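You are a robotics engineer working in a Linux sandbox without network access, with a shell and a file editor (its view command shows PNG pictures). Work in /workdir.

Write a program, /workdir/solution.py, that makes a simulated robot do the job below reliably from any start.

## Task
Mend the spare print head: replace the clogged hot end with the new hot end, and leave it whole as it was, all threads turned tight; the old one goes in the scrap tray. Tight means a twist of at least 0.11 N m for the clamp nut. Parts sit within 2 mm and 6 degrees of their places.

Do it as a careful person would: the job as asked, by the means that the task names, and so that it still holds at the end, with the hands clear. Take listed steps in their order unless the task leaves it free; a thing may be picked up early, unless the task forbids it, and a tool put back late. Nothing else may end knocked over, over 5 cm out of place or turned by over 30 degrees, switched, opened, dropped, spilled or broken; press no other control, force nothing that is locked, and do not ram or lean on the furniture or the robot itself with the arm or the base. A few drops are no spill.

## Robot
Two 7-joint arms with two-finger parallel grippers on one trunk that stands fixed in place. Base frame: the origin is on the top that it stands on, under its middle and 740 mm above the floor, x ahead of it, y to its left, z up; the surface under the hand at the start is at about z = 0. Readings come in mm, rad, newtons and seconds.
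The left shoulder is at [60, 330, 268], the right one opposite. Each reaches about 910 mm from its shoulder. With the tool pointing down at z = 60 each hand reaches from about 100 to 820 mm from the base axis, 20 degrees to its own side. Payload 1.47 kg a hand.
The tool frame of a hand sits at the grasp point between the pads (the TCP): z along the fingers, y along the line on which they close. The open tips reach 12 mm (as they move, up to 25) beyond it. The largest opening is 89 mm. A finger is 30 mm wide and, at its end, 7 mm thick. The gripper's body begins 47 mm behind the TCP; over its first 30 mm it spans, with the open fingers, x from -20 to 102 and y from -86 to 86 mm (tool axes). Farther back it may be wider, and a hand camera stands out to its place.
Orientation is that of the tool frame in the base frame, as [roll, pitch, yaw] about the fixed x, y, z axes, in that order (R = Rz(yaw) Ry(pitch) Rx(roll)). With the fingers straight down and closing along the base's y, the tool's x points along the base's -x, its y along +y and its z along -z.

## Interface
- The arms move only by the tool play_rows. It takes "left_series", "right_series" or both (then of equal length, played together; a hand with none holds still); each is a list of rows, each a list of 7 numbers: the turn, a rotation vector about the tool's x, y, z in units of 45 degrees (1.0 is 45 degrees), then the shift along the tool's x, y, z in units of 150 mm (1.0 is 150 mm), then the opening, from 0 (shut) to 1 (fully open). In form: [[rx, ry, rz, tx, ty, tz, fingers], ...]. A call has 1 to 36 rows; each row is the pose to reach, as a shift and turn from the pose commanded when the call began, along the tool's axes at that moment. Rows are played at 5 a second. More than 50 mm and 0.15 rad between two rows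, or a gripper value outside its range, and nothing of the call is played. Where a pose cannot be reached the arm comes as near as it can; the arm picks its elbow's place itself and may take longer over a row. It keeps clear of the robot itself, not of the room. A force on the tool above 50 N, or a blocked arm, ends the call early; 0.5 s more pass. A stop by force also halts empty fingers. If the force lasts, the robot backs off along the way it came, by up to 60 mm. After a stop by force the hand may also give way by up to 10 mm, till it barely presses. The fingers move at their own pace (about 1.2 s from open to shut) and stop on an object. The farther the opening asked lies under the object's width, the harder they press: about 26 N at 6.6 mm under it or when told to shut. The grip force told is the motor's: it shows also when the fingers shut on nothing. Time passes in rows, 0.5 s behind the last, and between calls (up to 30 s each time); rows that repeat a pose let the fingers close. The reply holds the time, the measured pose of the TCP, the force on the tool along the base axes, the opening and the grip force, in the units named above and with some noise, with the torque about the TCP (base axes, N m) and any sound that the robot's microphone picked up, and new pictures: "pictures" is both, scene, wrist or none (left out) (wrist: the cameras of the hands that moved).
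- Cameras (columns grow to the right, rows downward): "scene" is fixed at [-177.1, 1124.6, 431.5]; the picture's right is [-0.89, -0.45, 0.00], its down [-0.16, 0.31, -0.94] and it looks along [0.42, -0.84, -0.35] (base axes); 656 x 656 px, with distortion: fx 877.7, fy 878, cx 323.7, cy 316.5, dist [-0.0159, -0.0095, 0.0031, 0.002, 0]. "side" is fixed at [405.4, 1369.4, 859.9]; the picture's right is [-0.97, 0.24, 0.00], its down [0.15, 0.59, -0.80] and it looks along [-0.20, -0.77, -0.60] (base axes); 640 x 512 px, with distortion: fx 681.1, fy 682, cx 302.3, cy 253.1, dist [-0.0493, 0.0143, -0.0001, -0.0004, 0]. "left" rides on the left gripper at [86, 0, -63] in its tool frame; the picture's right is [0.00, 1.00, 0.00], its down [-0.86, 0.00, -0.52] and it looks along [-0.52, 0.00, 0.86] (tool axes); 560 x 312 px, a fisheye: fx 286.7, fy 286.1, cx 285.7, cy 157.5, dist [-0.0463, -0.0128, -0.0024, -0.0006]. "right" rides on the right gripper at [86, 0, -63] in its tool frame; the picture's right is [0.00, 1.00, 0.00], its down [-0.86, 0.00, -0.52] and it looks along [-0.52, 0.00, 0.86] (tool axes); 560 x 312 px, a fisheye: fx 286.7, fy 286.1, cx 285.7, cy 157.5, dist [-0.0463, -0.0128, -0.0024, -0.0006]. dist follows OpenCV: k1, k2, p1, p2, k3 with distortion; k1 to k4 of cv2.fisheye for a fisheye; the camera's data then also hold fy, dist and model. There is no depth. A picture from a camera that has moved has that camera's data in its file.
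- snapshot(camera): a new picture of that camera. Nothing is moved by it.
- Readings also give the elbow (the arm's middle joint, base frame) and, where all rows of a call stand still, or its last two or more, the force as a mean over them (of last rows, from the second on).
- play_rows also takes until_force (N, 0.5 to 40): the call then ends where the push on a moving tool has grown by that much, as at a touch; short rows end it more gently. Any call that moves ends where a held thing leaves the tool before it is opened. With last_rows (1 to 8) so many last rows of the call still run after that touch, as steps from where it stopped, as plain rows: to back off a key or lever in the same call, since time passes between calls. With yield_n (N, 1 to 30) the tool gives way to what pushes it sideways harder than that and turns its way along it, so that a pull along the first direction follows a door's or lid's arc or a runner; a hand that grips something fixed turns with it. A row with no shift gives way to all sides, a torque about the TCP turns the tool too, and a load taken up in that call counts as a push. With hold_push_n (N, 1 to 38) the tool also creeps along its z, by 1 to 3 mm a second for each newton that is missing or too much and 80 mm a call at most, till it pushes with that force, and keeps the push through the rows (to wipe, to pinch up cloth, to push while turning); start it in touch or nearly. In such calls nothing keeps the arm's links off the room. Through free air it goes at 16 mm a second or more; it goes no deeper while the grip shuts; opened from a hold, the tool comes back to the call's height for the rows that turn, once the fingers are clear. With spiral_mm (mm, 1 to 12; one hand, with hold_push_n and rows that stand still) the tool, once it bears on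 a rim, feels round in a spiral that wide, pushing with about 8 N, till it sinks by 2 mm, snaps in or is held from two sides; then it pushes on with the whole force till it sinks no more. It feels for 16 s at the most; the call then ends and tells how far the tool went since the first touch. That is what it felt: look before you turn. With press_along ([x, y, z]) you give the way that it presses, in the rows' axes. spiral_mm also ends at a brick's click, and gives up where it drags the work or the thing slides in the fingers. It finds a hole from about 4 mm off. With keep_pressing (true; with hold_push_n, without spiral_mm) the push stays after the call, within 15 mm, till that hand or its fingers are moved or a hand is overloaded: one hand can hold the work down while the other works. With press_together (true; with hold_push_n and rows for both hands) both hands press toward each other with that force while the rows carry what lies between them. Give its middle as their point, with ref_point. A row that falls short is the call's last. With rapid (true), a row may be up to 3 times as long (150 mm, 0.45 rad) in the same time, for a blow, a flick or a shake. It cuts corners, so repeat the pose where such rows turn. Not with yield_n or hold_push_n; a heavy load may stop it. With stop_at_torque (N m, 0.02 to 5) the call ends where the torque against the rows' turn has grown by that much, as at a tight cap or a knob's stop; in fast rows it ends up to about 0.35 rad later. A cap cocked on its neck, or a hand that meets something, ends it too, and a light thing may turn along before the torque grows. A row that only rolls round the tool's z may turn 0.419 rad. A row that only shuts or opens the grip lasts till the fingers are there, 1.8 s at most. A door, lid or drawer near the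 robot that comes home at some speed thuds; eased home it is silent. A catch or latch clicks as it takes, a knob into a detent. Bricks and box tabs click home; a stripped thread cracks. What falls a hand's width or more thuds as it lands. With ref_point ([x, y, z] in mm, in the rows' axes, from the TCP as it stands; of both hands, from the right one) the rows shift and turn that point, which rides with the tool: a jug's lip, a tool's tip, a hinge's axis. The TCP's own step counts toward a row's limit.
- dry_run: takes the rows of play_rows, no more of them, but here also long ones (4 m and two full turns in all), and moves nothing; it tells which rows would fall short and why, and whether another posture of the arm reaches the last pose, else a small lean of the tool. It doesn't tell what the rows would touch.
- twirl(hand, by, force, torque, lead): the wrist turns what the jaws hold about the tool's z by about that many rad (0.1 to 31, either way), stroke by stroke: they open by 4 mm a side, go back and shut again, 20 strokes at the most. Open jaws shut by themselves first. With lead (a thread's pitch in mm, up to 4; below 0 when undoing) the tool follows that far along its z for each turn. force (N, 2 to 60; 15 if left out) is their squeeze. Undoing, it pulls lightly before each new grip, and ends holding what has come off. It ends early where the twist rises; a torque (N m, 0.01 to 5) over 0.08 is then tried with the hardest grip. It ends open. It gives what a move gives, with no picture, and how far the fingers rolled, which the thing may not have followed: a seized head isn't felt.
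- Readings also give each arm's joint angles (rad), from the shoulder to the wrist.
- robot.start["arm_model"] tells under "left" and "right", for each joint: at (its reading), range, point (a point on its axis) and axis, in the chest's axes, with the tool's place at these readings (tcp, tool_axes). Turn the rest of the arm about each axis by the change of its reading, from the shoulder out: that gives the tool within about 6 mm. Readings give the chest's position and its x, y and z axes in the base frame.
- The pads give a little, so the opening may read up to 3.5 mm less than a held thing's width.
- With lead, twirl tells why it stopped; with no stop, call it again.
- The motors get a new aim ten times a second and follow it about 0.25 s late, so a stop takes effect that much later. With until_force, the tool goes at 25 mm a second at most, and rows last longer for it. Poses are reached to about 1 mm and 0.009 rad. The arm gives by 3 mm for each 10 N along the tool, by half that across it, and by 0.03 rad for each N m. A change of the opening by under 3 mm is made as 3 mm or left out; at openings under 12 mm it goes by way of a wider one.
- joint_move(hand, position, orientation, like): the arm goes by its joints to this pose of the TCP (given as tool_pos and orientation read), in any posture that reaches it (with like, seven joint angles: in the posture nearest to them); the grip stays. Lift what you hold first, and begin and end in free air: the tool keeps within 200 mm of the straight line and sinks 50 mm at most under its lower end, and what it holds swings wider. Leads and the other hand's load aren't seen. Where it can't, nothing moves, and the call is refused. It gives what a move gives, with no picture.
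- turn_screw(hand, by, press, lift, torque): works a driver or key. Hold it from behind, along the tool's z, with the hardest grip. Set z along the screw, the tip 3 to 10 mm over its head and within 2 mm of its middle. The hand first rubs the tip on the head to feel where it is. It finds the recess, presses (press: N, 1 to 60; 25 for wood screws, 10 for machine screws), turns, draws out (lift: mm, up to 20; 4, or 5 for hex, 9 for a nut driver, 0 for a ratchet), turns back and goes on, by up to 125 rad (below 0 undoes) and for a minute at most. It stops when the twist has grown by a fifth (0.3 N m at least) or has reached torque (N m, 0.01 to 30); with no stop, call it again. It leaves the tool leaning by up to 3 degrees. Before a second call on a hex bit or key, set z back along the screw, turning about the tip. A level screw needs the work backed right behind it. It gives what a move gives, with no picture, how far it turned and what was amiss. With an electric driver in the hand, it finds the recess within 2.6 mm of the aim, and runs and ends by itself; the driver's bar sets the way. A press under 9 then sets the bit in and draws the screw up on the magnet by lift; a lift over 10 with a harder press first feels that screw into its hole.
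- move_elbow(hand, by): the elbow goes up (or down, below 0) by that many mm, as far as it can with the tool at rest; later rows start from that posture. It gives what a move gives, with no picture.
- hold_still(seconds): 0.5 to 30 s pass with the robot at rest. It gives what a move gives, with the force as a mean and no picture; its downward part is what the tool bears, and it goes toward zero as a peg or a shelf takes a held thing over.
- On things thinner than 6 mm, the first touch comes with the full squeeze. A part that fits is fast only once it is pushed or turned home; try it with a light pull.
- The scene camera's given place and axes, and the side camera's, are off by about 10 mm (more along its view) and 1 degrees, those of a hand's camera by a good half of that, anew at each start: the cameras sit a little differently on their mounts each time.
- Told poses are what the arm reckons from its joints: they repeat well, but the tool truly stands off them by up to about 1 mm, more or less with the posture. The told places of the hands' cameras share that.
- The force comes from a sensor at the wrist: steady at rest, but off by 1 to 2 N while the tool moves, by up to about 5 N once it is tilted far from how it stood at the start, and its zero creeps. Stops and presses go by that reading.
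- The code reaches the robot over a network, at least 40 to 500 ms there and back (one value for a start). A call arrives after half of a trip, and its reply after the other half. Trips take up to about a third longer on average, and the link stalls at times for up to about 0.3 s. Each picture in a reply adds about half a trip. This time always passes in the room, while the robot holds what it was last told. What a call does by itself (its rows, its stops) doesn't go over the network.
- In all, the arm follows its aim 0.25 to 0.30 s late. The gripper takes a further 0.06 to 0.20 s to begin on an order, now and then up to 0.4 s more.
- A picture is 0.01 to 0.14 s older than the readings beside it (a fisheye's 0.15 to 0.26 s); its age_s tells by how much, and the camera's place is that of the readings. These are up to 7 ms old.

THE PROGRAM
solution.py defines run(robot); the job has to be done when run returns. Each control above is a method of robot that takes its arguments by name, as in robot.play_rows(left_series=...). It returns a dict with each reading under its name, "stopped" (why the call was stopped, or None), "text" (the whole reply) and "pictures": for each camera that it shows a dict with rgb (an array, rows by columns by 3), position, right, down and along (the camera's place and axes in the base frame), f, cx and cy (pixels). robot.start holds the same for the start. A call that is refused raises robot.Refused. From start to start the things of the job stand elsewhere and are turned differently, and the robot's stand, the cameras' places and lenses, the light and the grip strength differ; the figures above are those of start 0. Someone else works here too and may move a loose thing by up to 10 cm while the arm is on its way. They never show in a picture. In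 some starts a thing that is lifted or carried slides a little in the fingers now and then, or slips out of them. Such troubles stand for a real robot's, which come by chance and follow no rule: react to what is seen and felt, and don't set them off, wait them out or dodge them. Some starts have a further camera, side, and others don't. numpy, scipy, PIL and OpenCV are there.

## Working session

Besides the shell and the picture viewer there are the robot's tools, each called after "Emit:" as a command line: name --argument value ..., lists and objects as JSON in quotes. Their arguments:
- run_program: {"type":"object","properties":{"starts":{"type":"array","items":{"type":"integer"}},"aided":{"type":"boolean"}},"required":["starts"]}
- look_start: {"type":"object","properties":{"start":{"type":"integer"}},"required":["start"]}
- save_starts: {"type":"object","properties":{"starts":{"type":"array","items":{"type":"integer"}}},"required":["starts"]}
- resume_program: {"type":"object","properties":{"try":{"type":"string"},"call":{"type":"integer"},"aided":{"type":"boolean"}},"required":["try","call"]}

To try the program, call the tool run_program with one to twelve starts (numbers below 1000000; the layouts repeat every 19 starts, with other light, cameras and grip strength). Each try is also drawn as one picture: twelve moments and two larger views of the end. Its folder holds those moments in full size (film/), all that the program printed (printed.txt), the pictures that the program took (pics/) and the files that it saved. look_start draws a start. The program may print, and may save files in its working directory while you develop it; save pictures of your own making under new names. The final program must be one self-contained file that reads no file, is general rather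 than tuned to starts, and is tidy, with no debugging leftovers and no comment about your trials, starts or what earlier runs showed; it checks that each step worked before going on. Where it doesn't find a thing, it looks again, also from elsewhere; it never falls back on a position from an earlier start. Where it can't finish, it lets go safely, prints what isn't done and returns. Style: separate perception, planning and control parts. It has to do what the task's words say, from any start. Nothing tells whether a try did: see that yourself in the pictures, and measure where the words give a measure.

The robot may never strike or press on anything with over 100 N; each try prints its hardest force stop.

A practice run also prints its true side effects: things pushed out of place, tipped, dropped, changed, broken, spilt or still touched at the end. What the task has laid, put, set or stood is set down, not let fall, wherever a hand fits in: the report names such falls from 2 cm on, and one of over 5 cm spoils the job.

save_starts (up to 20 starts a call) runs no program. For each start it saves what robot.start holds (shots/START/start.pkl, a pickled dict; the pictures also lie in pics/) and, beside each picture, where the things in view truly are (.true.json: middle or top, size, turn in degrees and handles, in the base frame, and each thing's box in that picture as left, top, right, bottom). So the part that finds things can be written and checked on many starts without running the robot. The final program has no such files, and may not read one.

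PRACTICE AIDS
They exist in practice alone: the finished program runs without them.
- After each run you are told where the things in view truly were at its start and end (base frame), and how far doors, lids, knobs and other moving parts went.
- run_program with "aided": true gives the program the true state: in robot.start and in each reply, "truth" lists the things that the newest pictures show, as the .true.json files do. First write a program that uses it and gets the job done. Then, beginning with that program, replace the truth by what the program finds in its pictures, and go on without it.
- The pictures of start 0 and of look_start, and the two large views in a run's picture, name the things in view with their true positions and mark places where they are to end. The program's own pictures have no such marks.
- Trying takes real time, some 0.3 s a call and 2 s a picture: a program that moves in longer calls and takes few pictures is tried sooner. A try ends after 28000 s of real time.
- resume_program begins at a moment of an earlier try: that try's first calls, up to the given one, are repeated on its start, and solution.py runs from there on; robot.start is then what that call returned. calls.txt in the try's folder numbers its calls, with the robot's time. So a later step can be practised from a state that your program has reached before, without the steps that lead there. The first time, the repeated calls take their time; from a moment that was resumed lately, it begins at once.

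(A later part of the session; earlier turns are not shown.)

```bash
cd /workdir && cat src/b0_cam.py src/b1_model.py src/b2_fit.py src/b3_map.py
```

```text
# =============================================================================
# PERCEPTION
# =============================================================================

class Camera:
    """A hand camera: its fisheye lens and its mount on the tool, which is calibrated on the print head."""
    MOUNT_ERROR = np.array([8, 8, 8, 0.012, 0.012, 0.012])

    def __init__(self, data, tool):
        self.focal = np.array([data['f'], data['fy']])
        self.centre = np.array([data['cx'], data['cy']])
        self.distortion = np.r_[1, data['dist']][::-1]
        axes = Rotation.from_matrix(np.array([data['right'], data['down'], data['along']]).T).as_matrix()
        self.mount = inv(tool) @ pose(data['position'], axes)
        self.calibrated = False
        rows, columns = np.indices(np.shape(data['rgb'])[:2])
        self.field = self.rays(np.dstack([columns, rows])).astype(np.float32)

    def pixels(self, points):
        """Where points of the camera's frame appear."""
        radius = np.maximum(np.hypot(points[..., 0], points[..., 1]), 1e-9)
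        angle = np.minimum(np.arctan2(radius, points[..., 2]), 1.5)
        scale = angle * np.polyval(self.distortion, angle ** 2) / radius
        return self.centre + self.focal * points[..., :2] * scale[..., None]

    def rays(self, pixels):
        plane = (pixels - self.centre) / self.focal
        radius = np.maximum(norm(plane, axis=-1, keepdims=True), 1e-9)
        angle = radius
        for _ in range(10):
            angle = np.minimum(radius / np.polyval(self.distortion, angle ** 2), 1.5)
        return np.concatenate([plane / radius * np.sin(angle), np.cos(angle)], -1)


def regions(mask, area):
    """The masks of a mask's connected regions that have at least this area, without their thin parts."""
    labels, _ = ndimage.label(ndimage.binary_opening(mask, iterations=2))
    return [labels == k for k in np.flatnonzero(np.bincount(labels.ravel()) > area) if k]


def local_mean(layers, mask, radius):
    """The layers of a picture, averaged over the pixels of a mask nearby."""
    weight = mask.astype(np.float32)[..., None]
    sums = cv2.GaussianBlur(np.dstack([layers * weight, weight]), (0, 0), radius)
    return sums[..., :-1] / (sums[..., -1:] + 1e-6)


class Picture:
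    """A hand camera's picture, with the tool's pose and the opening when it was taken."""

    def __init__(self, camera, rgb, tool, opening):
        self.camera, self.tool, self.opening = camera, tool, opening
        self.rgb = np.asarray(rgb, np.float32)

    @property
    def eye(self):
        return self.tool @ self.camera.mount

    def pixels(self, points):
        return self.camera.pixels(apply(inv(self.eye), points))

    def on_level(self, pixels, height):
        """Where the rays of these pixels meet a level plane."""
        rays = self.camera.rays(np.asarray(pixels, float)) @ self.eye[:3, :3].T
        return self.eye[:3, 3] + rays * (height - self.eye[2, 3]) / np.minimum(rays[..., 2:], -0.05)

    def sample(self, layer, points):
        """A layer's values where an array of points (rows, columns, 3) appears; 0 outside the picture."""
        return cv2.remap(layer.astype(np.float32), self.pixels(points).astype(np.float32), None, cv2.INTER_LINEAR)

    def colours(self, model, at, paint):
        """The colours of the pixels well inside where a model has this paint."""
        corner, masks = model.draw(self, at)
        inside = cv2.warpAffine(cv2.erode(masks[paint].astype(np.uint8), np.ones((3, 3))),
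                                np.c_[np.eye(2), corner], self.open_view.shape[::-1])
        return self.rgb[self.open_view & (inside > 0)]

    def open_view(self):
        """The pixels that show the room: not the dark corners, nor the fingers."""
        mask = (self.camera.field[..., 2] > 0.55).astype(np.uint8)
        for solid in fingers(round(self.opening), 4).solids:
            corners = self.camera.pixels(apply(inv(self.camera.mount), solid.corners))
            cv2.fillConvexPoly(mask, cv2.convexHull(corners.round().astype(np.int32)), 0)
        return mask > 0

    def bench(self):
        """The pixels of bare bench top: smooth ones with the colour of the bluest large region, in sun or shade."""
        level = np.log(cv2.GaussianBlur(self.rgb, (0, 0), 1.3) + 8)
        slope = np.hypot(cv2.Sobel(level, cv2.CV_32F, 1, 0), cv2.Sobel(level, cv2.CV_32F, 0, 1)).max(2) / 8
        smooth = self.open_view & (slope < max(0.028, 3.2 * np.percentile(slope[self.open_view], 25)))
        red, green, blue = np.moveaxis(local_mean(level, smooth, 3.5), -1, 0)
        blueness, greenness, light = blue - red, 2 * green - red - blue, (red + green + blue) / 3
        smooth &= (light > np.log(20)) & (light < np.log(205))
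        large = [region for region in regions(smooth, 3000) if abs(blueness[region].mean() - 0.3) < 0.3]
        if not large:
            return np.zeros(smooth.shape, bool)
        best = max(large, key=lambda region: blueness[region].mean())
        alike = (smooth & (abs(blueness - np.percentile(blueness[best], 70)) < 0.14)
                 & (abs(greenness - np.median(greenness[best])) < 0.045) & (abs(light - light[best].mean()) < 1))
        return functools.reduce(np.logical_or, regions(alike, 120), np.zeros(smooth.shape, bool))

    def paints(self):
        """How much each pixel looks like each paint, from -1 to 1, judged against the bench nearby."""
        level = np.log(cv2.GaussianBlur(self.rgb, (0, 0), 0.8) + 8)
        weight = self.bench.astype(np.float32)[..., None]
        usual = np.median(level[self.bench], axis=0) if self.bench.any() else np.log([72, 88, 98])
        nearby = cv2.GaussianBlur(np.dstack([level * weight, weight])[::4, ::4], (0, 0), 5)
        nearby = (nearby[..., :3] + 0.01 * usual) / (nearby[..., 3:] + 0.01)
        red, green, blue = np.moveaxis(level - cv2.resize(nearby, level.shape[1::-1]), -1, 0)
        warm, light = red - blue, (red + green + blue) / 3
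        paints = {
            'blue': (-warm - 0.4) / 0.2,
            'red': (red - green - 0.55 - 1.5 * np.maximum(green - blue - 0.2, 0)) / 0.2,
            'black': np.minimum((-light - 0.45) / 0.25, (0.6 - abs(warm - 0.2)) / 0.2),
            'metal': np.minimum.reduce([(warm - 0.11) / 0.07, (0.9 - warm) / 0.2, (light + 0.5) / 0.2,
                                        (red - green + 0.05) / 0.05]),
        }
        return {name: (np.clip(layer, -1, 1) * self.open_view).astype(np.float32) for name, layer in paints.items()}


class Solid:
    """A convex piece of a thing, in one paint."""

    def __init__(self, corners, paint):
        self.corners, self.paint = np.array(corners, float), paint
        hull = ConvexHull(self.corners)
        self.planes = np.unique(hull.equations.round(5), axis=0)
        self.edges = []         # point, direction and the normals of the two faces that meet there
        for face, neighbours in enumerate(hull.neighbors):
            for k, other in enumerate(neighbours):
                normals = hull.equations[[face, other], :3]
                if other > face and normals[0] @ normals[1] < 0.9999:
                    a, b = self.corners[np.delete(hull.simplices[face], k)]
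                    count = int(np.clip(round(norm(b - a) / 1.6), 1, 50))
                    self.edges += [(a + (b - a) * (i + 0.5) / count, (b - a) / norm(b - a), *normals)
                                   for i in range(count)]

    def depth(self, points):
        return -(points @ self.planes[:, :3].T + self.planes[:, 3]).max(-1)


def block(x, y, z, paint, radius=0):
    """A box between these bounds; its upright edges may be rounded."""
    arc = np.linspace(0, np.pi / 2, 4 if radius else 1)
    return Solid([(x[i] + (2 * i - 1) * radius * (np.cos(a) - 1), y[j] + (2 * j - 1) * radius * (np.sin(a) - 1), h)
                  for i in (0, 1) for j in (0, 1) for a in arc for h in z], paint)


def lathe(axis, profile, paint, centre=(0, 0), sides=24):
    """A turned piece about the x (0) or z (2) axis; the profile lists (place, diameter)."""
    angles = (np.arange(sides) + 0.5) * 2 * np.pi / sides
    rings = [(centre[0] + d / 2 * np.cos(a), centre[1] + d / 2 * np.sin(a), at) for at, d in profile for a in angles]
    return Solid(np.roll(rings, 1 if axis == 0 else 0, axis=1), paint)


class Model:
    """A thing's shape as convex pieces, with points along its edges."""

    def __init__(self, solids):
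        self.solids = solids
        self.corners = np.vstack([solid.corners for solid in solids])
        edges, paints = [], []
        for solid in solids:
            own = np.array(solid.edges)
            for other in solids:
                if other is not solid:
                    own = own[other.depth(own[:, 0]) < (-0.05 if other.paint == solid.paint else 0.05)]
            edges.append(own)
            paints += [solid.paint] * len(own)
        self.edges, self.edge_paints = np.vstack(edges), np.array(paints)

    def hides(self, eye, points):
        """Which points lie behind the thing, seen from eye."""
        rays = points - eye
        millimetre = 1 / norm(rays, axis=-1)
        hidden = np.zeros(len(points), bool)
        for solid in self.solids:
            slope = rays @ solid.planes[:, :3].T + 1e-9
            cut = -(solid.planes[:, :3] @ eye + solid.planes[:, 3]) / slope
            enter, leave = np.where(slope < 0, cut, 0).max(1), np.where(slope > 0, cut, np.inf).min(1)
            hidden |= enter + 0.25 * millimetre < np.minimum(leave, 1 - 0.5 * millimetre)
        return hidden

    def draw(self, picture, at):
        """The thing as a picture would show it: the corner of a window, and each paint's pixels in it."""
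        outlines = [picture.pixels(apply(at, solid.corners)) for solid in self.solids]
        corner = np.vstack(outlines).min(0).astype(int) - 6
        canvas = np.zeros((np.vstack(outlines).max(0).astype(int) + 8 - corner)[::-1], np.uint8)
        paints = sorted({solid.paint for solid in self.solids})
        tops = np.array([solid.corners[:, 2].max() for solid in self.solids])
        for i in np.argsort(-abs(tops - (inv(at) @ picture.eye)[2, 3]), kind='stable'):
            outline = cv2.convexHull(((outlines[i] - corner) * 16).astype(np.int32))
            cv2.fillConvexPoly(canvas, outline, 1 + paints.index(self.solids[i].paint), shift=4)
        return corner, {paint: canvas == 1 + k for k, paint in enumerate(paints)}

    def visible_edges(self, eye):
        """Indices of the edge points on outlines and sharp creases that eye can see."""
        facing = np.einsum('nfi,ni->nf', self.edges[:, 2:], eye - self.edges[:, 0]) > 0
        sharp = (self.edges[:, 2] * self.edges[:, 3]).sum(-1) < 0.5
        drawn = np.flatnonzero((facing[:, 0] != facing[:, 1]) | (facing[:, 0] & sharp))
        return drawn[~self.hides(eye, self.edges[drawn, 0])]


@functools.cache
def fingers(opening, slack):
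    """The two fingers and their knuckles in the tool frame."""
    tip, half = tip_reach(opening), opening / 2
    return Model([block((-15 - slack, 15 + slack), (side * (half - slack), side * (half + thick + slack)),
                        (-70, end + slack), 'black')
                  for side in (1, -1) for thick, end in ((7, tip), (15, tip - 10), (32, tip - 40))])


def joined(*placed):
    """One model from models at their poses."""
    return Model([Solid(apply(at, solid.corners), solid.paint) for model, at in placed for solid in model.solids])


# The head's frame lies on the bench under the fork, with x toward the two posts.
CARRIAGE = Model([block((-34.8, 32.8), (-32.9, 32.9), (28, 30.9), 'black', 4)]
                 + [lathe(2, [(30.9, 10), (55.8, 10)], 'metal', (23, y)) for y in (-14, 14)]
                 + [block((-2.8, 2.8), (6.2 * s, 12 * s), (30.9, 46), 'metal') for s in (-1, 1)])
NUT = Model([lathe(2, [(0, 10.2), (13.2, 10.2)], 'red'), lathe(2, [(13.2, 20.8), (22, 20.8)], 'red'),
             lathe(2, [(22, 5.4), (22.1, 5.4)], 'hole')])
SHROUD = Model([block((-35, 31.1), (-22, 22), (24.9, 28), 'blue'), block((-34, 6), (-20, 20), (28, 37.4), 'black', 3),
                lathe(2, [(37.4, 14.3), (37.6, 14.3)], 'metal', (-14, 0))]
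               + [block((-35, 8.2), (20 * s, 22 * s), (0.5, 24.9), 'blue') for s in (-1, 1)]
               + [lathe(2, [(28, 6), (28.1, 6)], 'hole', (23, y)) for y in (-14, 14)])
HEAT_SINK = Model([lathe(0, [(a, d), (b, d)], 'metal') for a, b, d in
                   ((-12.3, 12.6, 21.7), (14.2, 17.9, 15.6), (17.9, 24, 11.7), (24, 27.9, 15.6))]
                  + [lathe(0, [(27.9, 8.3), (33.5, 8.3)], 'blue')])
HEATER = Model([block((-27.3, -15.5), (-9.9, 9.9), (-7.9, 7.9), 'metal')])
HOT_END = joined((HEAT_SINK, shift()), (HEATER, shift()))
NUT_SEAT, SHROUD_SEAT, HOT_END_SEAT = shift(23, -14, 59), shift(z=31), shift(-20.4, 0, 44)
HEAD = joined((CARRIAGE, shift()), (HOT_END, HOT_END_SEAT), (SHROUD, SHROUD_SEAT), (NUT, NUT_SEAT))
TRAY = Model([block((-65, 65), (-50, 50), (0, 25), 'red', 8)])
# A leaflet's frame lies at the middle of its foot, with x toward its back.
LEAN = turn(np.radians(30), 1)
LEAFLET_FACE = Model([Solid(apply(LEAN, block((0, 1), (-210, 210), (0, 306), '').corners), 'metal')])
LEAFLET = Model(LEAFLET_FACE.solids + [block((0, 190), (-210, 210), (0, 1), 'metal')])


def blurred(information, spread):
    """What is left of the information about a pose when a further error comes on top."""
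    return information @ inv(np.eye(6) + np.diag(np.square(spread)) @ information)


class Sighting:
    """A thing's pose in one picture, from fitting its edges to the picture's."""
    FLOOR = (0.15, 0.15, 0.15, 0.003, 0.003, 0.002)     # what no fit does better than

    def __init__(self, model, picture, guess, spread, reaches=(5, 3.5, 2.5, 2, 1.5), screens=()):
        """spread is the likely error of the guess, as shifts and turns in the thing's frame; screens may hide it."""
        self.model, self.picture = model, picture
        self.seen = expected = inv(picture.eye) @ guess         # the pose in the camera's frame
        self.screens = [(fingers(round(picture.opening), 0), picture.tool), *screens]
        prior = np.diag(np.array(spread) ** -2.0)
        self.information, self.support, self.count = np.zeros((6, 6)), 0.0, 0
        for reach in reaches:
            points, normals, targets, weights = self.match(reach)
            if len(points) < 15:
                return
            for _ in range(4):
                gaps = ((self.project(points) - targets) * normals).sum(-1)
                moved = [((self.project(apply(twist(step), points)) - targets) * normals).sum(-1) for step in 1e-4 * np.eye(6)]
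                J = (np.array(moved) - gaps) / 1e-4
                trust = weights / (1 + (gaps / (0.3 * reach)) ** 2) ** 2
                self.information = (J * trust) @ J.T
                pull = (J * trust) @ gaps + prior @ untwist(inv(expected) @ self.seen)
                self.seen = self.seen @ twist(-np.linalg.solve(self.information + prior, pull))
        self.support = float(np.mean(weights * (abs(gaps) < 0.8)))      # the share of edges that the picture bears out
        self.information, self.count = blurred(self.information, self.FLOOR), len(points)

    @property
    def pose(self):
        return self.picture.eye @ self.seen

    def project(self, points):
        return self.picture.camera.pixels(apply(self.seen, points))

    def match(self, reach):
        """For each visible edge point: its normal in the picture, and the best edge within reach along it."""
        picture, placed = self.picture, self.pose
        shown = self.model.visible_edges(inv(self.seen)[:3, 3])
        for screen, at in self.screens:
            shown = shown[~screen.hides(apply(inv(at), picture.eye[:3, 3]), apply(inv(at) @ placed, self.model.edges[shown, 0]))]
        pixels = self.project(self.model.edges[shown, 0])
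        inside = ((pixels > 6) & (pixels < np.array(picture.rgb.shape[1::-1]) - 7)).all(-1)
        shown, pixels = shown[inside], pixels[inside]
        points, directions, first, second = np.moveaxis(self.model.edges[shown], 1, 0)
        if not len(points):
            return points, pixels, pixels, np.zeros(0)
        along = self.project(points + 0.1 * directions) - pixels
        spacing = norm(along, axis=-1) / 0.1
        along /= 0.1 * spacing[:, None]
        normals = along[:, ::-1] * (1, -1)
        normals *= np.sign(((self.project(points + 0.1 * (first + second)) - pixels) * normals).sum(-1))[:, None]

        offsets = np.arange(-reach - 1, reach + 1.1, 0.5)
        grid = (pixels[:, None] + offsets[:, None] * normals[:, None]).astype(np.float32)
        profile = np.mean([cv2.remap(picture.rgb, grid + np.float32(k * along[:, None]), None, cv2.INTER_CUBIC)
                           for k in (-1.2, 0, 1.2)], axis=0)
        change = (profile[:, :-2] - profile[:, 2:]) / (profile.mean((1, 2))[:, None, None] + 25)
        strength = norm(change, axis=-1)
        for paint, colour in (('blue', (-1.6, 0, 1)), ('red', (1, -1, -0.3))):
            own = self.model.edge_paints[shown] == paint
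            strength[own] *= np.clip(0.35 + (change[own] @ colour) / (strength[own] + 1e-6), 0.35, 1.3)
        offsets = offsets[1:-1]
        peaks = (strength[:, 1:-1] >= strength[:, :-2]) & (strength[:, 1:-1] > strength[:, 2:])
        best = 1 + (peaks * np.sqrt(strength[:, 1:-1]) * np.exp(-0.5 * (offsets[1:-1] / reach) ** 2)).argmax(1)
        a, b, c = (strength[np.arange(len(best)), best + k] for k in (-1, 0, 1))
        found = offsets[best] + 0.25 * np.clip((a - c) / np.minimum(a - 2 * b + c, -1e-6), -1, 1)
        weights = peaks.any(1) * np.clip((b - 0.06) / 0.12, 0, 1)
        return points, normals, pixels + found[:, None] * normals, weights


def clearest(sightings):
    return max(sightings, key=lambda sighting: sighting.support, default=None)


def fuse(sightings, guess, spread, calibrate=None):
    """The pose that fits several sightings. The mount of the camera to calibrate is fitted too."""
    prior = np.r_[spread, Camera.MOUNT_ERROR if calibrate else np.full(6, 1e-6)] ** -2.0

    def misfit(s, v):
        return untwist(inv(s.picture.eye @ twist(v[6:]) @ s.seen) @ guess @ twist(v[:6]))

    v = np.zeros(12)
    for step in range(6):
        H, pull = np.diag(prior), prior * v
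        for s in sightings:
            gap = misfit(s, v)
            J = np.array([misfit(s, v + d) - gap for d in 1e-4 * np.eye(12)]) / 1e-4
            sure = s.information if calibrate or s.picture.camera.calibrated else blurred(s.information, Camera.MOUNT_ERROR)
            trust = 1 / (1 + gap @ sure @ gap / 40) if step > 1 else 1
            H += trust * J @ sure @ J.T
            pull += trust * J @ sure @ gap
        v -= np.linalg.solve(H, pull)
    if calibrate:
        calibrate.mount = calibrate.mount @ twist(v[6:])
    return guess @ twist(v[:6])


class BenchMap:
    """What a set of pictures shows of the bench top, on a grid."""
    CELL = 4.0
    CORNER = np.array([-500.0, -950.0])

    def __init__(self, robot_spheres):
        rows, columns = np.indices((350, 475))
        self.cells = np.dstack([self.CORNER[0] + self.CELL * rows, self.CORNER[1] + self.CELL * columns, 0 * rows])
        self.bare = np.zeros(rows.shape, bool)
        self.pictures = []      # the first ones, in which things are sought
        ring = np.array([(np.cos(a), np.sin(a)) for a in compass(8)])
        self.robot = (robot_spheres[:, None, :2] + robot_spheres[:, None, 3:] * ring).reshape(-1, 2)

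    def add(self, picture):
        self.pictures = [*self.pictures, picture][:20]
        near = norm(self.cells[..., :2] - picture.eye[:2, 3], axis=-1) < 1.5 * picture.eye[2, 3]
        self.bare |= near & (picture.sample(picture.bench, self.cells) > 0.9)

    def count_as_bare(self, box):
        self.bare |= beside(box, self.cells) < 15

    def room(self, points):
        """How far points are from the nearest cell that is not seen bare."""
        i, j = np.clip((points[:, :2] - self.CORNER) / self.CELL, 0, np.subtract(self.bare.shape, 1)).astype(int).T
        return ndimage.distance_transform_edt(self.bare)[i, j] * self.CELL

    def top(self):
        """Points of the bench top, without stray patches."""
        labels, _ = ndimage.label(ndimage.binary_opening(self.bare, iterations=3))
        area = np.bincount(labels.ravel())
        area[0] = 0
        return self.cells[area[labels] * self.CELL ** 2 > 12000][:, :2]

    def extent(self):
        """Which cells belong to the bench, bare or not."""
        corners = ((self.top() - self.CORNER) / self.CELL).astype(np.int32)[:, ::-1].copy()
        return cv2.fillConvexPoly(np.zeros(self.bare.shape, np.uint8), cv2.convexHull(corners), 1) > 0

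    def outline(self):
        """Half planes round the bench and the robot as it stood: a room has no wall in there."""
        return ConvexHull(np.vstack([self.robot, self.top()])).equations

    def blind_patches(self, known):
        """The middles and radii of wide patches of the bench that are neither seen bare nor near a known box."""
        unseen = self.extent() & ~self.bare
        for box in known:
            unseen &= beside(box, self.cells) > 20
        depth, patches = ndimage.distance_transform_edt(unseen) * self.CELL, []
        while depth.max() > 40:
            patches.append((self.cells.reshape(-1, 3)[depth.argmax()], depth.max()))
            depth[norm(self.cells - patches[-1][0], axis=-1) < 1.2 * depth.max()] = 0
        return patches

    def leaflets(self):
        """The poses of the standing leaflets: paper inside their foot and sides, and the bench seen past them."""
        heights = np.arange(0, 211, 30)
        clear, paper = np.zeros((2, len(heights)) + self.bare.shape, np.float32)
        for picture, (k, height) in itertools.product(self.pictures, enumerate(heights)):
            bench, metal = np.moveaxis(picture.sample(np.dstack([picture.bench, picture.paints['metal']]),
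                                                      self.cells + (0, 0, height)), -1, 0)
            clear[k], paper[k] = np.maximum(clear[k], bench), paper[k] + metal
        clear, solid = (ndimage.gaussian_filter(layer, (0, 1, 1)) for layer in (clear, (1 - clear) * (paper > 0)))
        depths, levels = heights * np.tan(np.radians(30)), np.arange(len(heights))
        foot, extent = np.linspace(-195, 195, 14), self.extent()[None]

        def score(places):
            def at(layer, level, depth, along):
                c, s = np.cos(places[:, 2:]), np.sin(places[:, 2:])
                i = (places[:, :1] + c * depth - s * along - self.CORNER[0]) / self.CELL
                j = (places[:, 1:2] + s * depth + c * along - self.CORNER[1]) / self.CELL
                return layer[level, np.clip(i + 0.5, 0, layer.shape[1] - 1).astype(int),
                             np.clip(j + 0.5, 0, layer.shape[2] - 1).astype(int)]

            front = (at(clear, 0, -11, foot) * at(solid, 0, 7, foot)).mean(1)
            sides = [(at(clear, levels, depths + 4, 222 * s) * at(solid, levels, depths + 4, 202 * s)).mean(1) for s in (1, -1)]
            gaps = sum(at(clear, k, depth, foot).mean(1) for k, depth in ((0, 20), (0, 90), (0, 170), (3, 60), (6, 112)))
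            return np.sqrt(front * (sides[0] + sides[1])) * at(extent, 0, 45, foot).any(1) - 0.6 * gaps

        starts = self.cells[(solid[0] > 0.1) & (ndimage.maximum_filter(clear[0], 25) > 0.5)][::3, :2]
        places = np.vstack([np.c_[starts, np.full(len(starts), yaw)] for yaw in np.arange(120) * np.pi / 60])
        scores, found = np.concatenate([score(part) for part in np.array_split(places, 60)]), []
        steps = np.array(list(itertools.product(np.arange(-10, 11, 2), np.arange(-10, 11, 2), np.arange(-4, 5) * 0.008)))
        for _ in range(25):
            if not len(places) or scores.max() < 0.2:
                break
            best = places[scores.argmax()]
            weights = np.exp(40 * score(best + steps))
            x, y, yaw = best + weights @ steps / weights.sum()
            leaflet = self.traced(flat(x, y, 0, yaw), max(0.6, 1.12 - scores.max()))
            if leaflet is None:
                others = (norm(places[:, :2] - best[:2], axis=1) > 35) | (abs(wrap(places[:, 2] - best[2])) > 0.2)
            else:
                found.append(leaflet)
                middles = places[:, :2] + 95 * np.c_[np.cos(places[:, 2]), np.sin(places[:, 2])]
                others = (abs(apply(inv(leaflet), np.c_[middles, 0 * scores])[:, :2] - (95, 0)) > (190, 330)).any(1)
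            places, scores = places[others], scores[others]
        return found

    def traced(self, guess, support):
        """A leaflet's pose from the outline of its face, if two pictures give it this much support."""
        sightings = [Sighting(LEAFLET_FACE, picture, guess, (8, 8, 8, 0.02, 0.02, 0.02), (10, 8, 6, 4, 3, 2))
                     for picture in self.pictures]
        sightings = sorted((s for s in sightings if s.count > 40), key=lambda s: -s.support)
        if sum(s.support for s in sightings[:2]) < 2 * support:
            return None
        return fuse([s for s in sightings if s.support > 0.6], guess, (8, 8, 1e-3, 1e-5, 1e-5, 0.03))
```

```bash
cd /workdir && cat src/b4_find.py src/b5_things.py
```

```text
class Kind:
    """A kind of thing: its shape, its paints (the first leads) and the size of the blot that it makes in a picture.

    It stands with its frame at a height over the bench, looks the same so often in a full turn (symmetry),
    and may be round about one of its axes (axle).
    """

    def __init__(self, model, paints, blot, height=0, symmetry=1, axle=None):
        self.model, self.paints, self.blot, self.height, self.symmetry = model, paints, blot, height, symmetry
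        self.centre, self.paint = model.corners.mean(0), next(iter(paints))
        self.spins = [shift()] if axle is None else [turn(angle, axle) for angle in compass(24)]

    def likeness(self, picture, at, reach=0):
        """How well the paints match, up to 1, at the best place within reach (pixels) of a pose; and that pose."""
        corner, masks = self.model.draw(picture, at)
        size = np.array(next(iter(masks.values())).shape[::-1])
        if size.max() > 700:
            return 0.0, at
        response = np.zeros((2 * reach + 1, 2 * reach + 1), np.float32)
        for paint, weight in self.paints.items():
            inside = masks[paint]
            around = (cv2.dilate(inside.astype(np.uint8), np.ones((9, 9))) > 0) & ~inside
            template = (inside / (inside.sum() + 1) - around / (around.sum() + 1)).astype(np.float32)
            move = np.c_[np.eye(2), reach - corner]
            window = cv2.warpAffine(picture.paints[paint], move, tuple((size + 2 * reach).tolist()))
            response += weight / 2 * cv2.matchTemplate(window, template, cv2.TM_CCORR)
        _, score, _, best = cv2.minMaxLoc(response)
        middle = apply(at, self.centre)
        moved = picture.on_level(picture.pixels(middle) + best - reach, middle[2])
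        return score, pose(moved - middle) @ at

    def candidates(self, picture, allowed):
        """Scores and poses of what may be this thing standing on the bench, at points that are allowed."""
        height = self.height + self.centre[2]
        rows, columns = np.indices((300, 300)) - 150
        cell = (picture.eye[2, 3] - height) / 100
        grid = np.dstack([picture.eye[0, 3] + cell * rows, picture.eye[1, 3] + cell * columns, 0 * rows + height])
        paint = picture.sample(np.maximum(picture.paints[self.paint], 0), grid)
        blots = ndimage.gaussian_filter(paint, self.blot / cell) - ndimage.gaussian_filter(paint, 2.5 * self.blot / cell)
        peaks = (blots > 0.12) & (blots == ndimage.maximum_filter(blots, int(4 * self.blot / cell) + 3))
        seeds = grid[peaks][np.argsort(-blots[peaks])]
        found = []
        for seed in seeds[allowed(seeds, picture)][:8]:
            reach = int(35 * picture.camera.focal[0] / norm(seed - picture.eye[:3, 3]))
            _, at = likeliest(self.likeness(picture, flat(*seed, yaw) @ shift(*-self.centre), reach)
                              for yaw in np.arange(0, 2 * np.pi / self.symmetry, np.pi / 12))
            found.append(self.refined(picture, at))
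        return found

    def turned(self, at, R):
        """A pose turned about the thing's middle."""
        middle = apply(at, self.centre)
        return pose(middle - R @ middle, R) @ at

    def refined(self, picture, at):
        """The best match within a few pixels and degrees of a pose."""
        return likeliest(self.likeness(picture, self.turned(at, R), 5) for R in rot(2, np.arange(-3, 4) * 0.05))

    def triangulated(self, pictures, at, reach):
        """The match that several pictures agree on, within reach (pixels) of a pose."""
        middle, weight, pull = apply(at, self.centre), 0.01 * np.eye(3), np.zeros(3)
        for picture in pictures:
            score, seen = self.likeness(picture, at, reach)
            ray = apply(seen, self.centre) - picture.eye[:3, 3]
            across = score ** 2 * (np.eye(3) - np.outer(ray, ray) / (ray @ ray))
            weight, pull = weight + across, pull + across @ (picture.eye[:3, 3] - middle)
        at = pose(np.linalg.solve(weight, pull)) @ at
        return np.mean([self.likeness(picture, at, 1)[0] for picture in pictures]), at

    def any_way_up(self, pictures, guess, doubt):
        """The poses near a guess, turned any way, that match several pictures best and are least in doubt."""
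        def match(at, R, reach):
            score, at = self.triangulated(pictures, self.turned(at, R), reach)
            return score - doubt(at), at

        turns = [np.eye(3), *Rotation.random(200 if len(self.spins) > 1 else 900, 0).as_matrix()]
        _, found = likeliest(match(guess, R, 70) for R in turns[:40])
        guess = pose(apply(found - guess, self.centre)) @ guess
        matches = [match(guess, R, 24) for R in turns]
        for count, step in ((12, 0.25), (10, 0.16), (8, 0.1), (6, 0.06)):
            nudges = [np.eye(3)] + [rot(axis, way * step) for axis in range(3) for way in (1, -1)]
            matches = [likeliest(match(at, R, 6) for R in nudges) for _, at in ranked(matches)[:count]]
        return [at for _, at in matches]

    def nearest(self, at, other):
        """The shift and turn from one pose to another, leaving out a spin that makes no odds."""
        return min((untwist(inv(at) @ other @ spin) for spin in self.spins), key=lambda gap: norm(gap[3:]))


def ranked(matches):
    return sorted(matches, key=lambda match: -match[0])


def likeliest(matches):
    return max(matches, key=lambda match: match[0])


HEADS = Kind(HEAD, {'blue': 0.45, 'red': 0.35, 'black': 0.2}, 12)
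TRAYS = Kind(TRAY, {'red': 1.0}, 35, symmetry=2)
HOT_ENDS = Kind(HOT_END, {'metal': 0.7, 'blue': 0.3}, 9, height=10.8, axle=0)
SHROUDS = Kind(SHROUD, {'blue': 0.7, 'black': 0.3}, 12)
NUTS = Kind(NUT, {'red': 1.0}, 7, symmetry=360, axle=2)


class Thing:
    """A thing of the job, and where it is believed to be."""

    def __init__(self, name, kind):
        self.name, self.kind = name, kind
        self.at = None
        self.upright = True         # whether it stands on the bench as it should

    def box(self):
        return bounds(self.at, self.model.corners)

    @property
    def model(self):
        return self.kind.model

    @property
    def middle(self):
        return apply(self.at, self.kind.centre)

    def spot(self, picture, allowed, screens=()):
        """Look for the upright thing in a close picture, at its place or near it. Gives the sighting, or None."""
        kind, sure = self.kind, picture.camera.calibrated
        matches = [kind.refined(picture, kind.likeness(picture, shift(z=z) @ self.at, 35)[1])
                   for z in ((0,) if sure else (-14, 0, 14))]
        if likeliest(matches)[0] < 0.65:
            matches += kind.candidates(picture, lambda points, picture: allowed(points, picture) & (
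                norm(points[:, :2] - self.middle[:2], axis=1) < 140))
        spread, reaches = (((4, 4, 0.5, 0.3 if kind is HOT_ENDS else 0.005, 0.005, 0.1), (6, 4, 3, 2, 1.5)) if sure else
                           ((8, 8, 10, 0.02, 0.02, 0.1), (12, 10, 8, 6, 4, 3, 2, 1.5)))
        guesses = [at for score, at in ranked(matches) if score > 0.5]
        if guesses and norm((guesses[0] - self.at)[:3, 3]) < 15:
            guesses.append(self.at)
        best = clearest(Sighting(self.model, picture, at, spread, reaches, screens) for at in guesses)
        if best is None or best.support < 0.33:
            return None
        yaw = yaw_of(self.at) + wrap((yaw_of(best.pose) - yaw_of(self.at)) * kind.symmetry) / kind.symmetry
        self.at = flat(*best.pose[:2, 3], kind.height, yaw)
        return best


class Part(Thing):
    """A part of the print head: its seat there, the grip in which it is taken out and put in, and its holds."""

    def __init__(self, name, kind, seat, grip, holds, seated=True, burnt=False):
        super().__init__(name, kind)
        self.seat, self.grip, self.seated, self.burnt = seat, grip @ DOWN, seated, burnt
        self.holds, self.hold = holds, holds[0]
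        self.held = None            # its pose in the tool frame while a hand holds it
        self.makeshift = False      # whether it is held in some other grip
        self.misses = []            # tool poses at which the fingers did not get it
        self.body = HEAT_SINK if kind is HOT_ENDS else kind.model       # what looks the same however it is rolled

    def study(self, pictures, head, screens, doubt):
        """Work out from several close pictures how the part lies, whichever way up. Tells whether it is there."""
        kind, seat = self.kind, head @ self.seat

        def fitted(at):
            for spread, reaches in (((3, 3, 3, 0.15, 0.15, 0.15), (6, 4, 3, 2)), ((0.5, 0.5, 0.5, 0.03, 0.03, 0.03), (2, 1.5))):
                sightings = [Sighting(self.body, picture, at, spread, reaches, screens) for picture in pictures]
                at = fuse(sightings, at, spread)
            return np.mean([s.support + kind.likeness(s.picture, at)[0] for s in sightings]) / 2 - doubt(at), at

        guesses = kind.any_way_up(pictures, self.at, doubt)
        if norm(self.middle - apply(seat, kind.centre)) < 70:
            guesses += [seat, shift(z=5) @ seat]
        score, at = likeliest(map(fitted, guesses))
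        if score < 0.45 or kind is HOT_ENDS and looks_burnt(pictures, at) != self.burnt:
            return False
        standing = flat(*at[:2, 3], kind.height, yaw_of(at))
        off_bench, off_seat = kind.nearest(standing, at), kind.nearest(seat, at)
        self.upright = abs(off_bench[2]) < 3 and norm(off_bench[3:]) < 0.22
        self.seated = norm(off_seat[:2]) < 2 and abs(off_seat[2]) < 8 and norm(off_seat[3:]) < (0.06 if kind is SHROUDS else 0.22)
        self.at = seat if self.seated else standing if self.upright else at
        return True

    def spheres(self):
        """The held part as spheres in the tool frame."""
        corners = self.model.corners[ConvexHull(self.model.corners).vertices]
        corners = corners[np.unique((corners / 8).round(), axis=0, return_index=True)[1]]
        return np.c_[apply(self.held, corners), np.full(len(corners), 3)]

    def missed_twice(self, tool):
        gaps = [tool - miss for miss in self.misses]
        return sum(norm(gap[:3, 3]) < 12 and norm(gap[:3, :3]) < 0.4 for gap in gaps) > 1

    def carrier(self, place):
        """The tool pose that has the held part at a place."""
        return place @ inv(self.held)

    def measure_held(self, picture):
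        """Where the part sits between the fingers, which it may have slid down in. Tells whether the picture bears that out."""
        gripped = picture.tool @ inv(self.grip)
        spread = (0.1, 0.3, 3, 0.005, 0.003, 0.01) if self.kind is HOT_ENDS else (0.3, 0.3, 3, 0.005, 0.02, 0.01)
        best = clearest(Sighting(self.body, picture, gripped @ shift(z=z), spread, (6, 4, 3, 2, 1.5)) for z in (0, 4, -4, -8, -12))
        if best.support < 0.45:
            best = clearest([best] + [Sighting(self.body, picture, picture.tool @ shift(x, 0, z + 18) @ turn(pitch, 1) @ shift(z=-18)
                                               @ inv(self.grip), (2, 1, 3, 0.02, 0.1, 0.05), (8, 5, 3, 2, 1.5))
                                      for x, z, pitch in itertools.product((0, -5, 5), (0, 6), (0, -0.25, 0.25))])
        if best.support > 0.38:
            self.held = inv(picture.tool) @ best.pose
        return best.support > 0.38

    def misfit(self, picture, head, screens):
        """How far the part lies off its seat, as a shift and a turn; None if it isn't seen there."""
        seat = head @ self.seat
        spread = {NUTS: (0.2, 0.2, 3, 0.02, 0.02, 0.001), HOT_ENDS: (0.3, 0.5, 3, 0.001, 0.02, 0.01),
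                  SHROUDS: (1, 1, 3, 0.05, 0.05, 0.05)}[self.kind]
        best = clearest(Sighting(self.body, picture, seat @ shift(z=z), spread, screens=screens) for z in (0, 3, 6))
        return untwist(inv(seat) @ best.pose) if best.support > 0.4 else None


def looks_burnt(pictures, at):
    """Tells whether the heater block of a hot end is much darker and browner than its heat sink."""
    def tarnish(model):
        colours = np.vstack([picture.colours(model, at, 'metal') for picture in pictures])
        red, green, blue = np.log(np.median(colours, axis=0) + 8) if len(colours) else np.full(3, np.nan)
        return red - blue - (red + green + blue) / 3

    return bool(tarnish(HEATER) - tarnish(HEAT_SINK) > 0.52)


def heater_roll(picture, at):
    """How far the heater block of a hot end is turned about its axis; it looks the same after half a turn."""
    def fit(roll):
        return Sighting(HEATER, picture, at @ turn(roll, 0), (1, 0.3, 0.5, 0.1, 0.003, 0.003), (3, 2, 1.5), [(HEAT_SINK, at)])

    def roll_of(sighting):
        return wrap(2 * untwist(inv(at) @ sighting.pose)[3]) / 2

    best = max(map(fit, np.arange(-9, 9) * np.pi / 18), key=lambda s: s.support - 0.06 * abs(roll_of(s)))
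    return roll_of(fit(roll_of(fit(roll_of(best)))))
```

```bash
cd /workdir && cat src/c1_scene.py
```

```text
def raised(T, by):
    return shift(z=by) @ T


def lowest(tools, hand):
    """The height of a hand's lowest point at these tool poses."""
    return (tools[..., 2, :3] @ hand[:, :3].T + tools[..., 2, 3:] - hand[:, 3]).min(-1)


def above(T, hand=np.zeros((1, 4))):
    """The pose over T at which the hand and its load are clear of all that is low."""
    return raised(T, max(0.0, Scene.HOVER - T[2, 3], Scene.LOW + 10 - lowest(T, hand)))


class Hold:
    """A way to hold a part: the fingers close along the y axis of line, and their tips reach depth beyond it."""

    def __init__(self, model, line, width, opening, depth):
        self.model, self.line, self.width, self.opening, self.depth = model, line, width, opening, depth
        self.hand = hand_spheres(width)
        self.tipped = pose(R=rot(1, compass(36)) @ line[:3, :3].T)      # the part on the bench, tipped about the line
        self.tipped[:, 2, 3] = -(self.tipped[:, 2, :3] @ model.corners.T).min(1)

    def handy(self, tools):
        """Which tool poses lean no more than an arm can manage, and keep the fingers off the bench."""
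        return (tilt_of(tools) < 0.8) & (abs(tools[:, 2, 1]) < 0.5) & (lowest(tools, self.hand) > 1.5)

    def stances(self, grip):
        """Costs and poses for setting the part down in a grip. The more upright, the better: let go, it settles."""
        tools = self.tipped @ grip
        costs = 20 * np.arccos(np.clip(self.tipped[:, 2, 2], -1, 1)) + 3 * tilt_of(tools) ** 2
        return sorted(itertools.compress(zip(costs, self.tipped), self.handy(tools)), key=lambda stance: stance[0])

    def grips(self):
        """The grips in which the part can be set down again: the costs of that, and the tool poses in its frame."""
        costs, grips, tip = [], [], tip_reach(self.width)
        for pitch, yaw, aside in itertools.product(compass(36), compass(2), range(-9, 10, 3)):
            grip = self.line @ turn(pitch, 1) @ turn(yaw) @ shift(aside, 0, self.depth - tip)
            pad = apply(grip, [(x, self.width / 2, tip - z) for x in (-15, -7, 0, 7, 15) for z in (0, 7, 14)])
            stances = self.stances(grip)
            if stances and all(solid.depth(pad).max() < 0.5 for solid in self.model.solids):
                costs.append(stances[0][0] + abs(aside) / 3)
                grips.append(grip)
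        return np.array(costs), np.array(grips)

    def ways(self, part):
        """Ways to take the part as it lies: the cost, a spin of the part that makes no odds, and the grip."""
        kind, ways = part.kind, []
        if self is part.holds[0] and (part.seated or part.upright):
            if kind is HOT_ENDS and not part.seated:
                ways += [(10 * abs(a), turn(a, 0) @ shift(z=8 * abs(a)), part.grip) for a in (0, 0.12, -0.12, 0.22, -0.22)]
            else:
                ways += [(0, spin, part.grip) for spin in (kind.spins[::2] if kind is NUTS else [shift()])]
        for spin in [] if part.seated else kind.spins[:12]:
            costs, grips = self.grips
            tools = part.at @ spin @ grips
            costs = 30 + costs + 3 * tilt_of(tools) ** 2 + 10 * abs(tools[:, 2, 1])
            ways += [(costs[k], spin, grips[k]) for k in np.flatnonzero(self.handy(tools))]
        return sorted((way for way in ways if not part.missed_twice(part.at @ way[1] @ way[2])), key=lambda way: way[0])


NUT_HOLDS = Hold(NUT, shift(z=17.6), 21, 31, 3.5), Hold(NUT, shift(z=3), 10, 24, 3)
SHROUD_HOLDS = Hold(SHROUD, shift(-10, 0, 16), 44, 58, 10), Hold(SHROUD, flat(-2, 0, 24, np.pi / 2), 66, 80, 10)
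HOT_END_HOLDS = Hold(HOT_END, shift(), 22, 34, 3.5), Hold(HOT_END, turn(np.pi / 2), 67, 80, 6.5)


class Scene:
    """The bench and the things on it, and the choice of poses and places among them."""
    LOW = 85.0          # nothing on the bench but the leaflets is taller than this
    TALL = 275.0        # and they are no taller than this
    HOVER = 140.0
    STEEP = np.arctan2(0.517, 0.856)       # the lean of the tool that makes its camera look straight down

    def __init__(self, robot_spheres, shoulders):
        self.bench, self.shoulders = BenchMap(robot_spheres), shoulders
        self.outline, self.leaflets, self.doubtful = self.bench.outline(), None, []
        self.head, self.tray = Thing('print head', HEADS), Thing('scrap tray', TRAYS)
        self.nut = Part('clamp nut', NUTS, NUT_SEAT, shift(z=38.5), NUT_HOLDS)
        self.shroud = Part('fan shroud', SHROUDS, SHROUD_SEAT, shift(-14, 0, 37), SHROUD_HOLDS)
        self.old = Part('clogged hot end', HOT_ENDS, HOT_END_SEAT, shift(z=19.5), HOT_END_HOLDS, burnt=True)
        self.new = Part('new hot end', HOT_ENDS, HOT_END_SEAT, shift(z=19.5), HOT_END_HOLDS, seated=False)
        self.parts = [self.nut, self.shroud, self.old, self.new]
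        self.random = np.random.default_rng(0)

    def place_head(self, at):
        self.head.at = at
        for part in self.parts:
            if part.seated:
                part.at = at @ part.seat

    def find_tall_things(self):
        """Find the leaflets. Away from the head, whatever else hides a wide patch of the bench is taken to be as tall."""
        self.leaflets = self.bench.leaflets()
        known = [bounds(leaflet, LEAFLET.corners) for leaflet in self.leaflets] + [BRACKET, (self.head.at, np.full(3, 280))]
        known += [(pose(shoulder), np.full(3, 70)) for shoulder in self.shoulders]
        self.doubtful = [(pose(middle), np.array([radius + 20, radius + 20, self.TALL]))
                         for middle, radius in self.bench.blind_patches(known)]

    def head_model(self, but=None):
        """The head with the parts that are on it now."""
        return joined((CARRIAGE, shift()), *[(p.model, p.seat) for p in self.parts if p.seated and p is not but])

    def head_kind(self):
        paints = HEADS.paints if self.nut.seated else SHROUDS.paints if self.shroud.seated else {'black': 1.0}
        return Kind(self.head_model(), paints, HEADS.blot)

    def standing(self, but=None):
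        """The loose things whose places on the bench are known."""
        loose = [part for part in self.parts if not part.seated and part.held is None]
        return [thing for thing in [self.tray, *loose] if thing is not but and thing.at is not None]

    def lies_in_tray(self, part):
        return beside(self.tray.box(), part.middle) == 0 and part.middle[2] < 20

    def props(self, part):
        """The boxes of the things that a part may have fallen onto."""
        return [bounds(self.head.at, [(-36, -75, 0), (34, 75, 81)])] + [thing.box() for thing in self.standing(part)]

    def doubt_for(self, part):
        """Gives a penalty for poses of a loose part: sunk in the bench, hanging in the air, or where its twin lies."""
        props, twins = self.props(part), [other.middle for other in self.standing(part) if other.kind is part.kind]

        def doubt(at):
            corners = apply(at, part.model.corners)
            ground = max([0] + [frame[2, 3] + half[2] for frame, half in props if beside((frame, half), corners).min() == 0])
            error = max(corners[:, 2].min() - ground, -corners[:, 2].min())
            return 0.015 * np.clip(error - 3, 0, 10) + any(norm(corners.mean(0) - twin) < 18 for twin in twins)
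        return doubt

    def filter_for(self, thing):
        """Tells which points of a picture could be this thing: on the bench, and not part of something else."""
        def allowed(points, picture):
            free = (beyond(self.outline, points) < 0) & (norm(points[:, :2], axis=1) > 50)
            for leaflet in self.leaflets:
                free &= ~LEAFLET.hides(apply(inv(leaflet), picture.eye[:3, 3]), apply(inv(leaflet), points))
            boxes = [other.box() for other in self.standing(thing)
                     if other.kind.paint == thing.kind.paint or thing.upright and other is not self.tray]
            if not thing.upright:
                # It has tumbled onto bench that was bare before, or onto or close by a thing of the job.
                free &= np.any([self.bench.room(points) > 0] + [beside(box, points) < 40 for box in self.props(thing)], axis=0)
            elif thing is not self.head and self.head.at is not None:
                boxes += self.head_boxes()
            for box in boxes + self.doubtful:
                free &= beside(box, points) > 4
            return free
        return allowed

    def candidates(self, thing, pictures, around=None):
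        """Where the thing may be, the likeliest first: what matches well, in several pictures, and near a point."""
        matches = [match for picture in pictures for match in thing.kind.candidates(picture, self.filter_for(thing))]
        matches, places = ranked(matches), []
        while matches and matches[0][0] > (0.3 if thing.upright else 0.2):
            best = matches[0][1]
            near = [norm(apply(at - best, thing.kind.centre)) < 30 for _, at in matches]
            scores = [score for (score, _), close in zip(matches, near) if close]
            distance = 0 if around is None else norm(best[:2, 3] - around[:2])
            places.append((scores[0] + 0.1 * sum(scores[1:3]) - max(0, distance - 200) / 800, best))
            matches = [match for match, close in zip(matches, near) if not close]
        return [at for _, at in ranked(places)]

    def head_boxes(self):
        """The pieces of the head as it is now, its two studs, the rail under it and the rail's foot plate."""
        pieces = [solid.corners for solid in CARRIAGE.solids]
        pieces += [apply(part.seat, solid.corners) for part in self.parts if part.seated for solid in part.model.solids]
        pieces += np.array([[(20, -17, 0), (26, 17, 68)], [(-10, -55, 0), (10, 55, 24)], [(-20, -75, 0), (20, 75, 3)]]).tolist()
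        return [bounds(self.head.at, [*corners, (*corners[0][:2], 0)]) for corners in pieces]

    def tray_walls(self):
        return [bounds(self.tray.at, [(x * s, y * s, 0), (65 * s, 50 * s, 25)]) for x, y in ((62, -50), (-65, 47)) for s in (1, -1)]

    def obstacles(self, spheres, near=None):
        """For travel, everything low counts as a raised floor. For work near things, the others count one by one."""
        if self.leaflets is None:
            return Obstacles(self.TALL, self.outline, [], spheres)
        boxes = [(leaflet @ LEAN @ shift(33, 0, 153), np.array([37, 214, 157])) for leaflet in self.leaflets]
        boxes += [(leaflet @ shift(140, 0, 80), np.array([57, 214, 80])) for leaflet in self.leaflets]
        boxes += self.doubtful
        if near is None:
            return Obstacles(self.LOW, self.outline, boxes, spheres)
        boxes += [thing.box() for thing in self.standing(self.tray) if thing not in near]
        boxes += [] if self.tray.at is None or self.tray in near else self.tray_walls()
        return Obstacles(-50, self.outline, boxes + ([] if self.head in near else self.head_boxes()), spheres)

    def entries(self, planner, poses, hand, spheres, near):
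        """The postures, with their costs, from which an arm can work through these poses."""
        poses, free = waypoints(poses), self.obstacles(spheres)
        gap = (self.obstacles(spheres, near) if len(poses) > 1 else free).clearance(poses, hand).min()
        if gap < -2 or free.clearance(poses[0], hand) < 5:
            return np.zeros((0, 7)), np.zeros(0)
        q, cost = planner.entries(poses, hand, free)
        return q, cost + max(0, 20 - gap) / 5 + max(0, 3 - gap)

    def plan(self, planner, q, hand, spheres, options, near):
        """The cheapest option that an arm can work through from posture q, and the waypoints to its first pose."""
        goals, costs, owners, best = [], [], [], np.inf
        for index in np.argsort([cost for cost, _ in options], kind='stable'):
            cost, poses = options[index]
            if cost > best or len(goals) >= 40:
                break
            postures, strains = self.entries(planner, poses, hand, spheres, near)
            if len(postures):
                goals.append(postures)
                costs.append(cost + strains)
                owners += [index] * len(postures)
                best = min(best, (costs[-1] + norm((postures - q) * planner.EFFORT, axis=1)).min())
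        if not goals:
            raise OutOfReach('no clear posture for the arm')
        way, goal = planner.route(q, np.vstack(goals), np.concatenate(costs), hand, self.obstacles(spheres))
        return owners[goal], way

    def least_cost(self, planner, hand, spheres, options, near):
        """The cost of the first option, from the cheapest on, that an arm could work through."""
        for cost, poses in sorted(options, key=lambda option: option[0]):
            _, strains = self.entries(planner, poses, hand, spheres, near)
            if len(strains):
                return cost + strains.min()
        return np.inf

    # Each of the following gives options: a cost, and the tool poses to work through.

    def views(self, point, distance, leans=(0, 0.25, 0.5)):
        """Poses from which the camera has a point in the middle of its picture."""
        return [(lean, [flat(*point, yaw) @ DOWN @ turn(lean, 1) @ turn(-self.STEEP, 1) @ shift(z=-distance)
                        @ turn(self.STEEP, 1) @ shift(-86, 0, 63)]) for lean in leans for yaw in compass(12)]

    def rests(self, shoulder):
        """Poses for an idle hand, high up and far from the work."""
        work = np.array([thing.at[:2, 3] for thing in [self.head, *self.standing()]])
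        places = shoulder[:2] + [(r * np.cos(a), r * np.sin(a)) for r in (300, 420) for a in compass(12)]
        return [(max(0, 650 - norm(work - place, axis=1).min()) / 40, [flat(*place, 420, yaw) @ DOWN])
                for place in places for yaw in compass(4)]

    def descents(self, part, ways):
        """Ways to come down on a part and take it."""
        return [(cost, [above(T, part.hold.hand), T]) for cost, spin, grip in ways for T in [part.at @ spin @ grip]]

    def rollings(self, part, roll):
        """Ways to roll a hot end back in its fork: over it, gripping it at a lean, and leaning the other way."""
        options = []
        for span, share in itertools.product((0.44, 0.2), (0.5, 0, 1)):
            by = np.clip(roll, -span, span)
            start, end = (part.at @ turn(by * k, 0) @ shift(z=1.5) @ part.grip for k in (share, share - 1))
            if abs(by) * max(share, 1 - share) < 0.23:
                options.append((10 * abs(roll - by) + abs(share - 0.5), [above(start), start, end]))
        return options

    def strokes(self, tighten):
        """Ways to turn the nut: over it, at the start of a stroke, and at its end."""
        nut = self.head.at @ NUT_SEAT
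        return [((2.6 - span) * 2, [above(start), start, start @ turn(span if tighten else -span)])
                for span in (2.6, 2.0, 1.5, 1.0, 0.6) for start in [nut @ turn(yaw) @ self.nut.grip for yaw in compass(18)]]

    def room(self, part, points):
        """How far points are from all that is neither bare bench nor this part."""
        boxes = [thing.box() for thing in self.standing(part)] + self.head_boxes()
        return np.min([self.bench.room(points)] + [beside(box, points) for box in boxes], axis=0)

    def crowding(self, points):
        """The cost of working at points close to an arm's base."""
        return sum(np.maximum(0, 240 - norm(points[:, :2] - shoulder[:2], axis=1)) / 25 for shoulder in self.shoulders)

    def sweeps(self, part):
        """Ways to push a part into the open with the shut fingers: over the start, behind the part, and at the end."""
        hand, corners, options = hand_spheres(0), apply(part.at, part.model.corners), []
        boxes = [thing.box() for thing in self.standing(part)] + self.head_boxes()
        leans = [(0, shift())] + [(lean, turn(a) @ turn(lean, 1) @ turn(-a)) for lean in (0.35, 0.7) for a in compass(8)]
        for way in rot(2, compass(12))[..., 0]:
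            goal = part.middle[None] + 70 * way
            path = np.vstack([corners + k * way for k in range(10, 71, 15)])
            room = self.room(part, goal)[0]
            if room < 8 or min(beside(box, path).min() for box in boxes) == 0:
                continue
            behind = part.middle + way * (((corners - part.middle) @ way).min() - 19)
            for (lean, leaning), yaw in itertools.product(leans, compass(8)):
                start = pose(behind) @ leaning @ turn(yaw) @ DOWN @ shift(z=-tip_reach(0))
                start = raised(start, 5 - lowest(start, hand))
                cost = self.crowding(goal)[0] + max(0, 60 - room) / 15 + 2 * lean + self.random.uniform(0, 3)
                options.append((cost, [above(start, hand), start, pose(80 * way) @ start]))
        return options

    def parking(self, part, shunned):
        """Costs and poses of free places near the head for a part to stand."""
        points = self.bench.cells[::5, ::5].reshape(-1, 3)
        room = np.min([self.room(part, points)] + [norm(points[:, :2] - point, axis=1) for point in shunned], axis=0)
        spare = room - (32 if part is self.nut else 50)
        cost = norm(points - self.head.at[:3, 3], axis=1) / 70 + self.crowding(points)
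        cost += np.where(spare < 0, np.inf, np.maximum(0, 25 - spare) / 15)
        if part is not self.new:
            cost += np.maximum(0, 130 - norm(points - self.new.at[:3, 3], axis=1)) / 25
        places = []
        while len(places) < 30 and np.isfinite(cost.min()):
            places.append((cost.min(), points[cost.argmin()]))
            cost[norm(points - places[-1][1], axis=1) < 35] = np.inf
        stances = [(cost, shift(*-apply(at, part.kind.centre)[:2]) @ at) for cost, at in part.hold.stances(inv(part.held))[:3]]
        return [(a + b + part.makeshift * self.random.uniform(0, 3), flat(*point, yaw) @ stance)
                for a, point in places for b, stance in stances for yaw in compass(8)]

    def in_tray(self):
        """Costs and poses of places for the old hot end on the tray's floor."""
        return [(abs(x) / 20 + abs(np.sin(yaw)), self.tray.at @ flat(x, 0, 4 + HOT_ENDS.height, yaw))
                for x in (0, -15, 15) for yaw in compass(12)]

    def lookouts(self, around, radius):
        """Points that cover the bench within a radius of a place, the nearest first."""
        points, chosen = self.bench.top(), [around]
        points = points[norm(points - around, axis=1) < radius]
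        points = points[np.argsort(norm(points - around, axis=1))]
        while True:
            points = points[norm(points - chosen[-1], axis=1) > 170]
            if not len(points):
                return chosen
            chosen.append(points[0])
```

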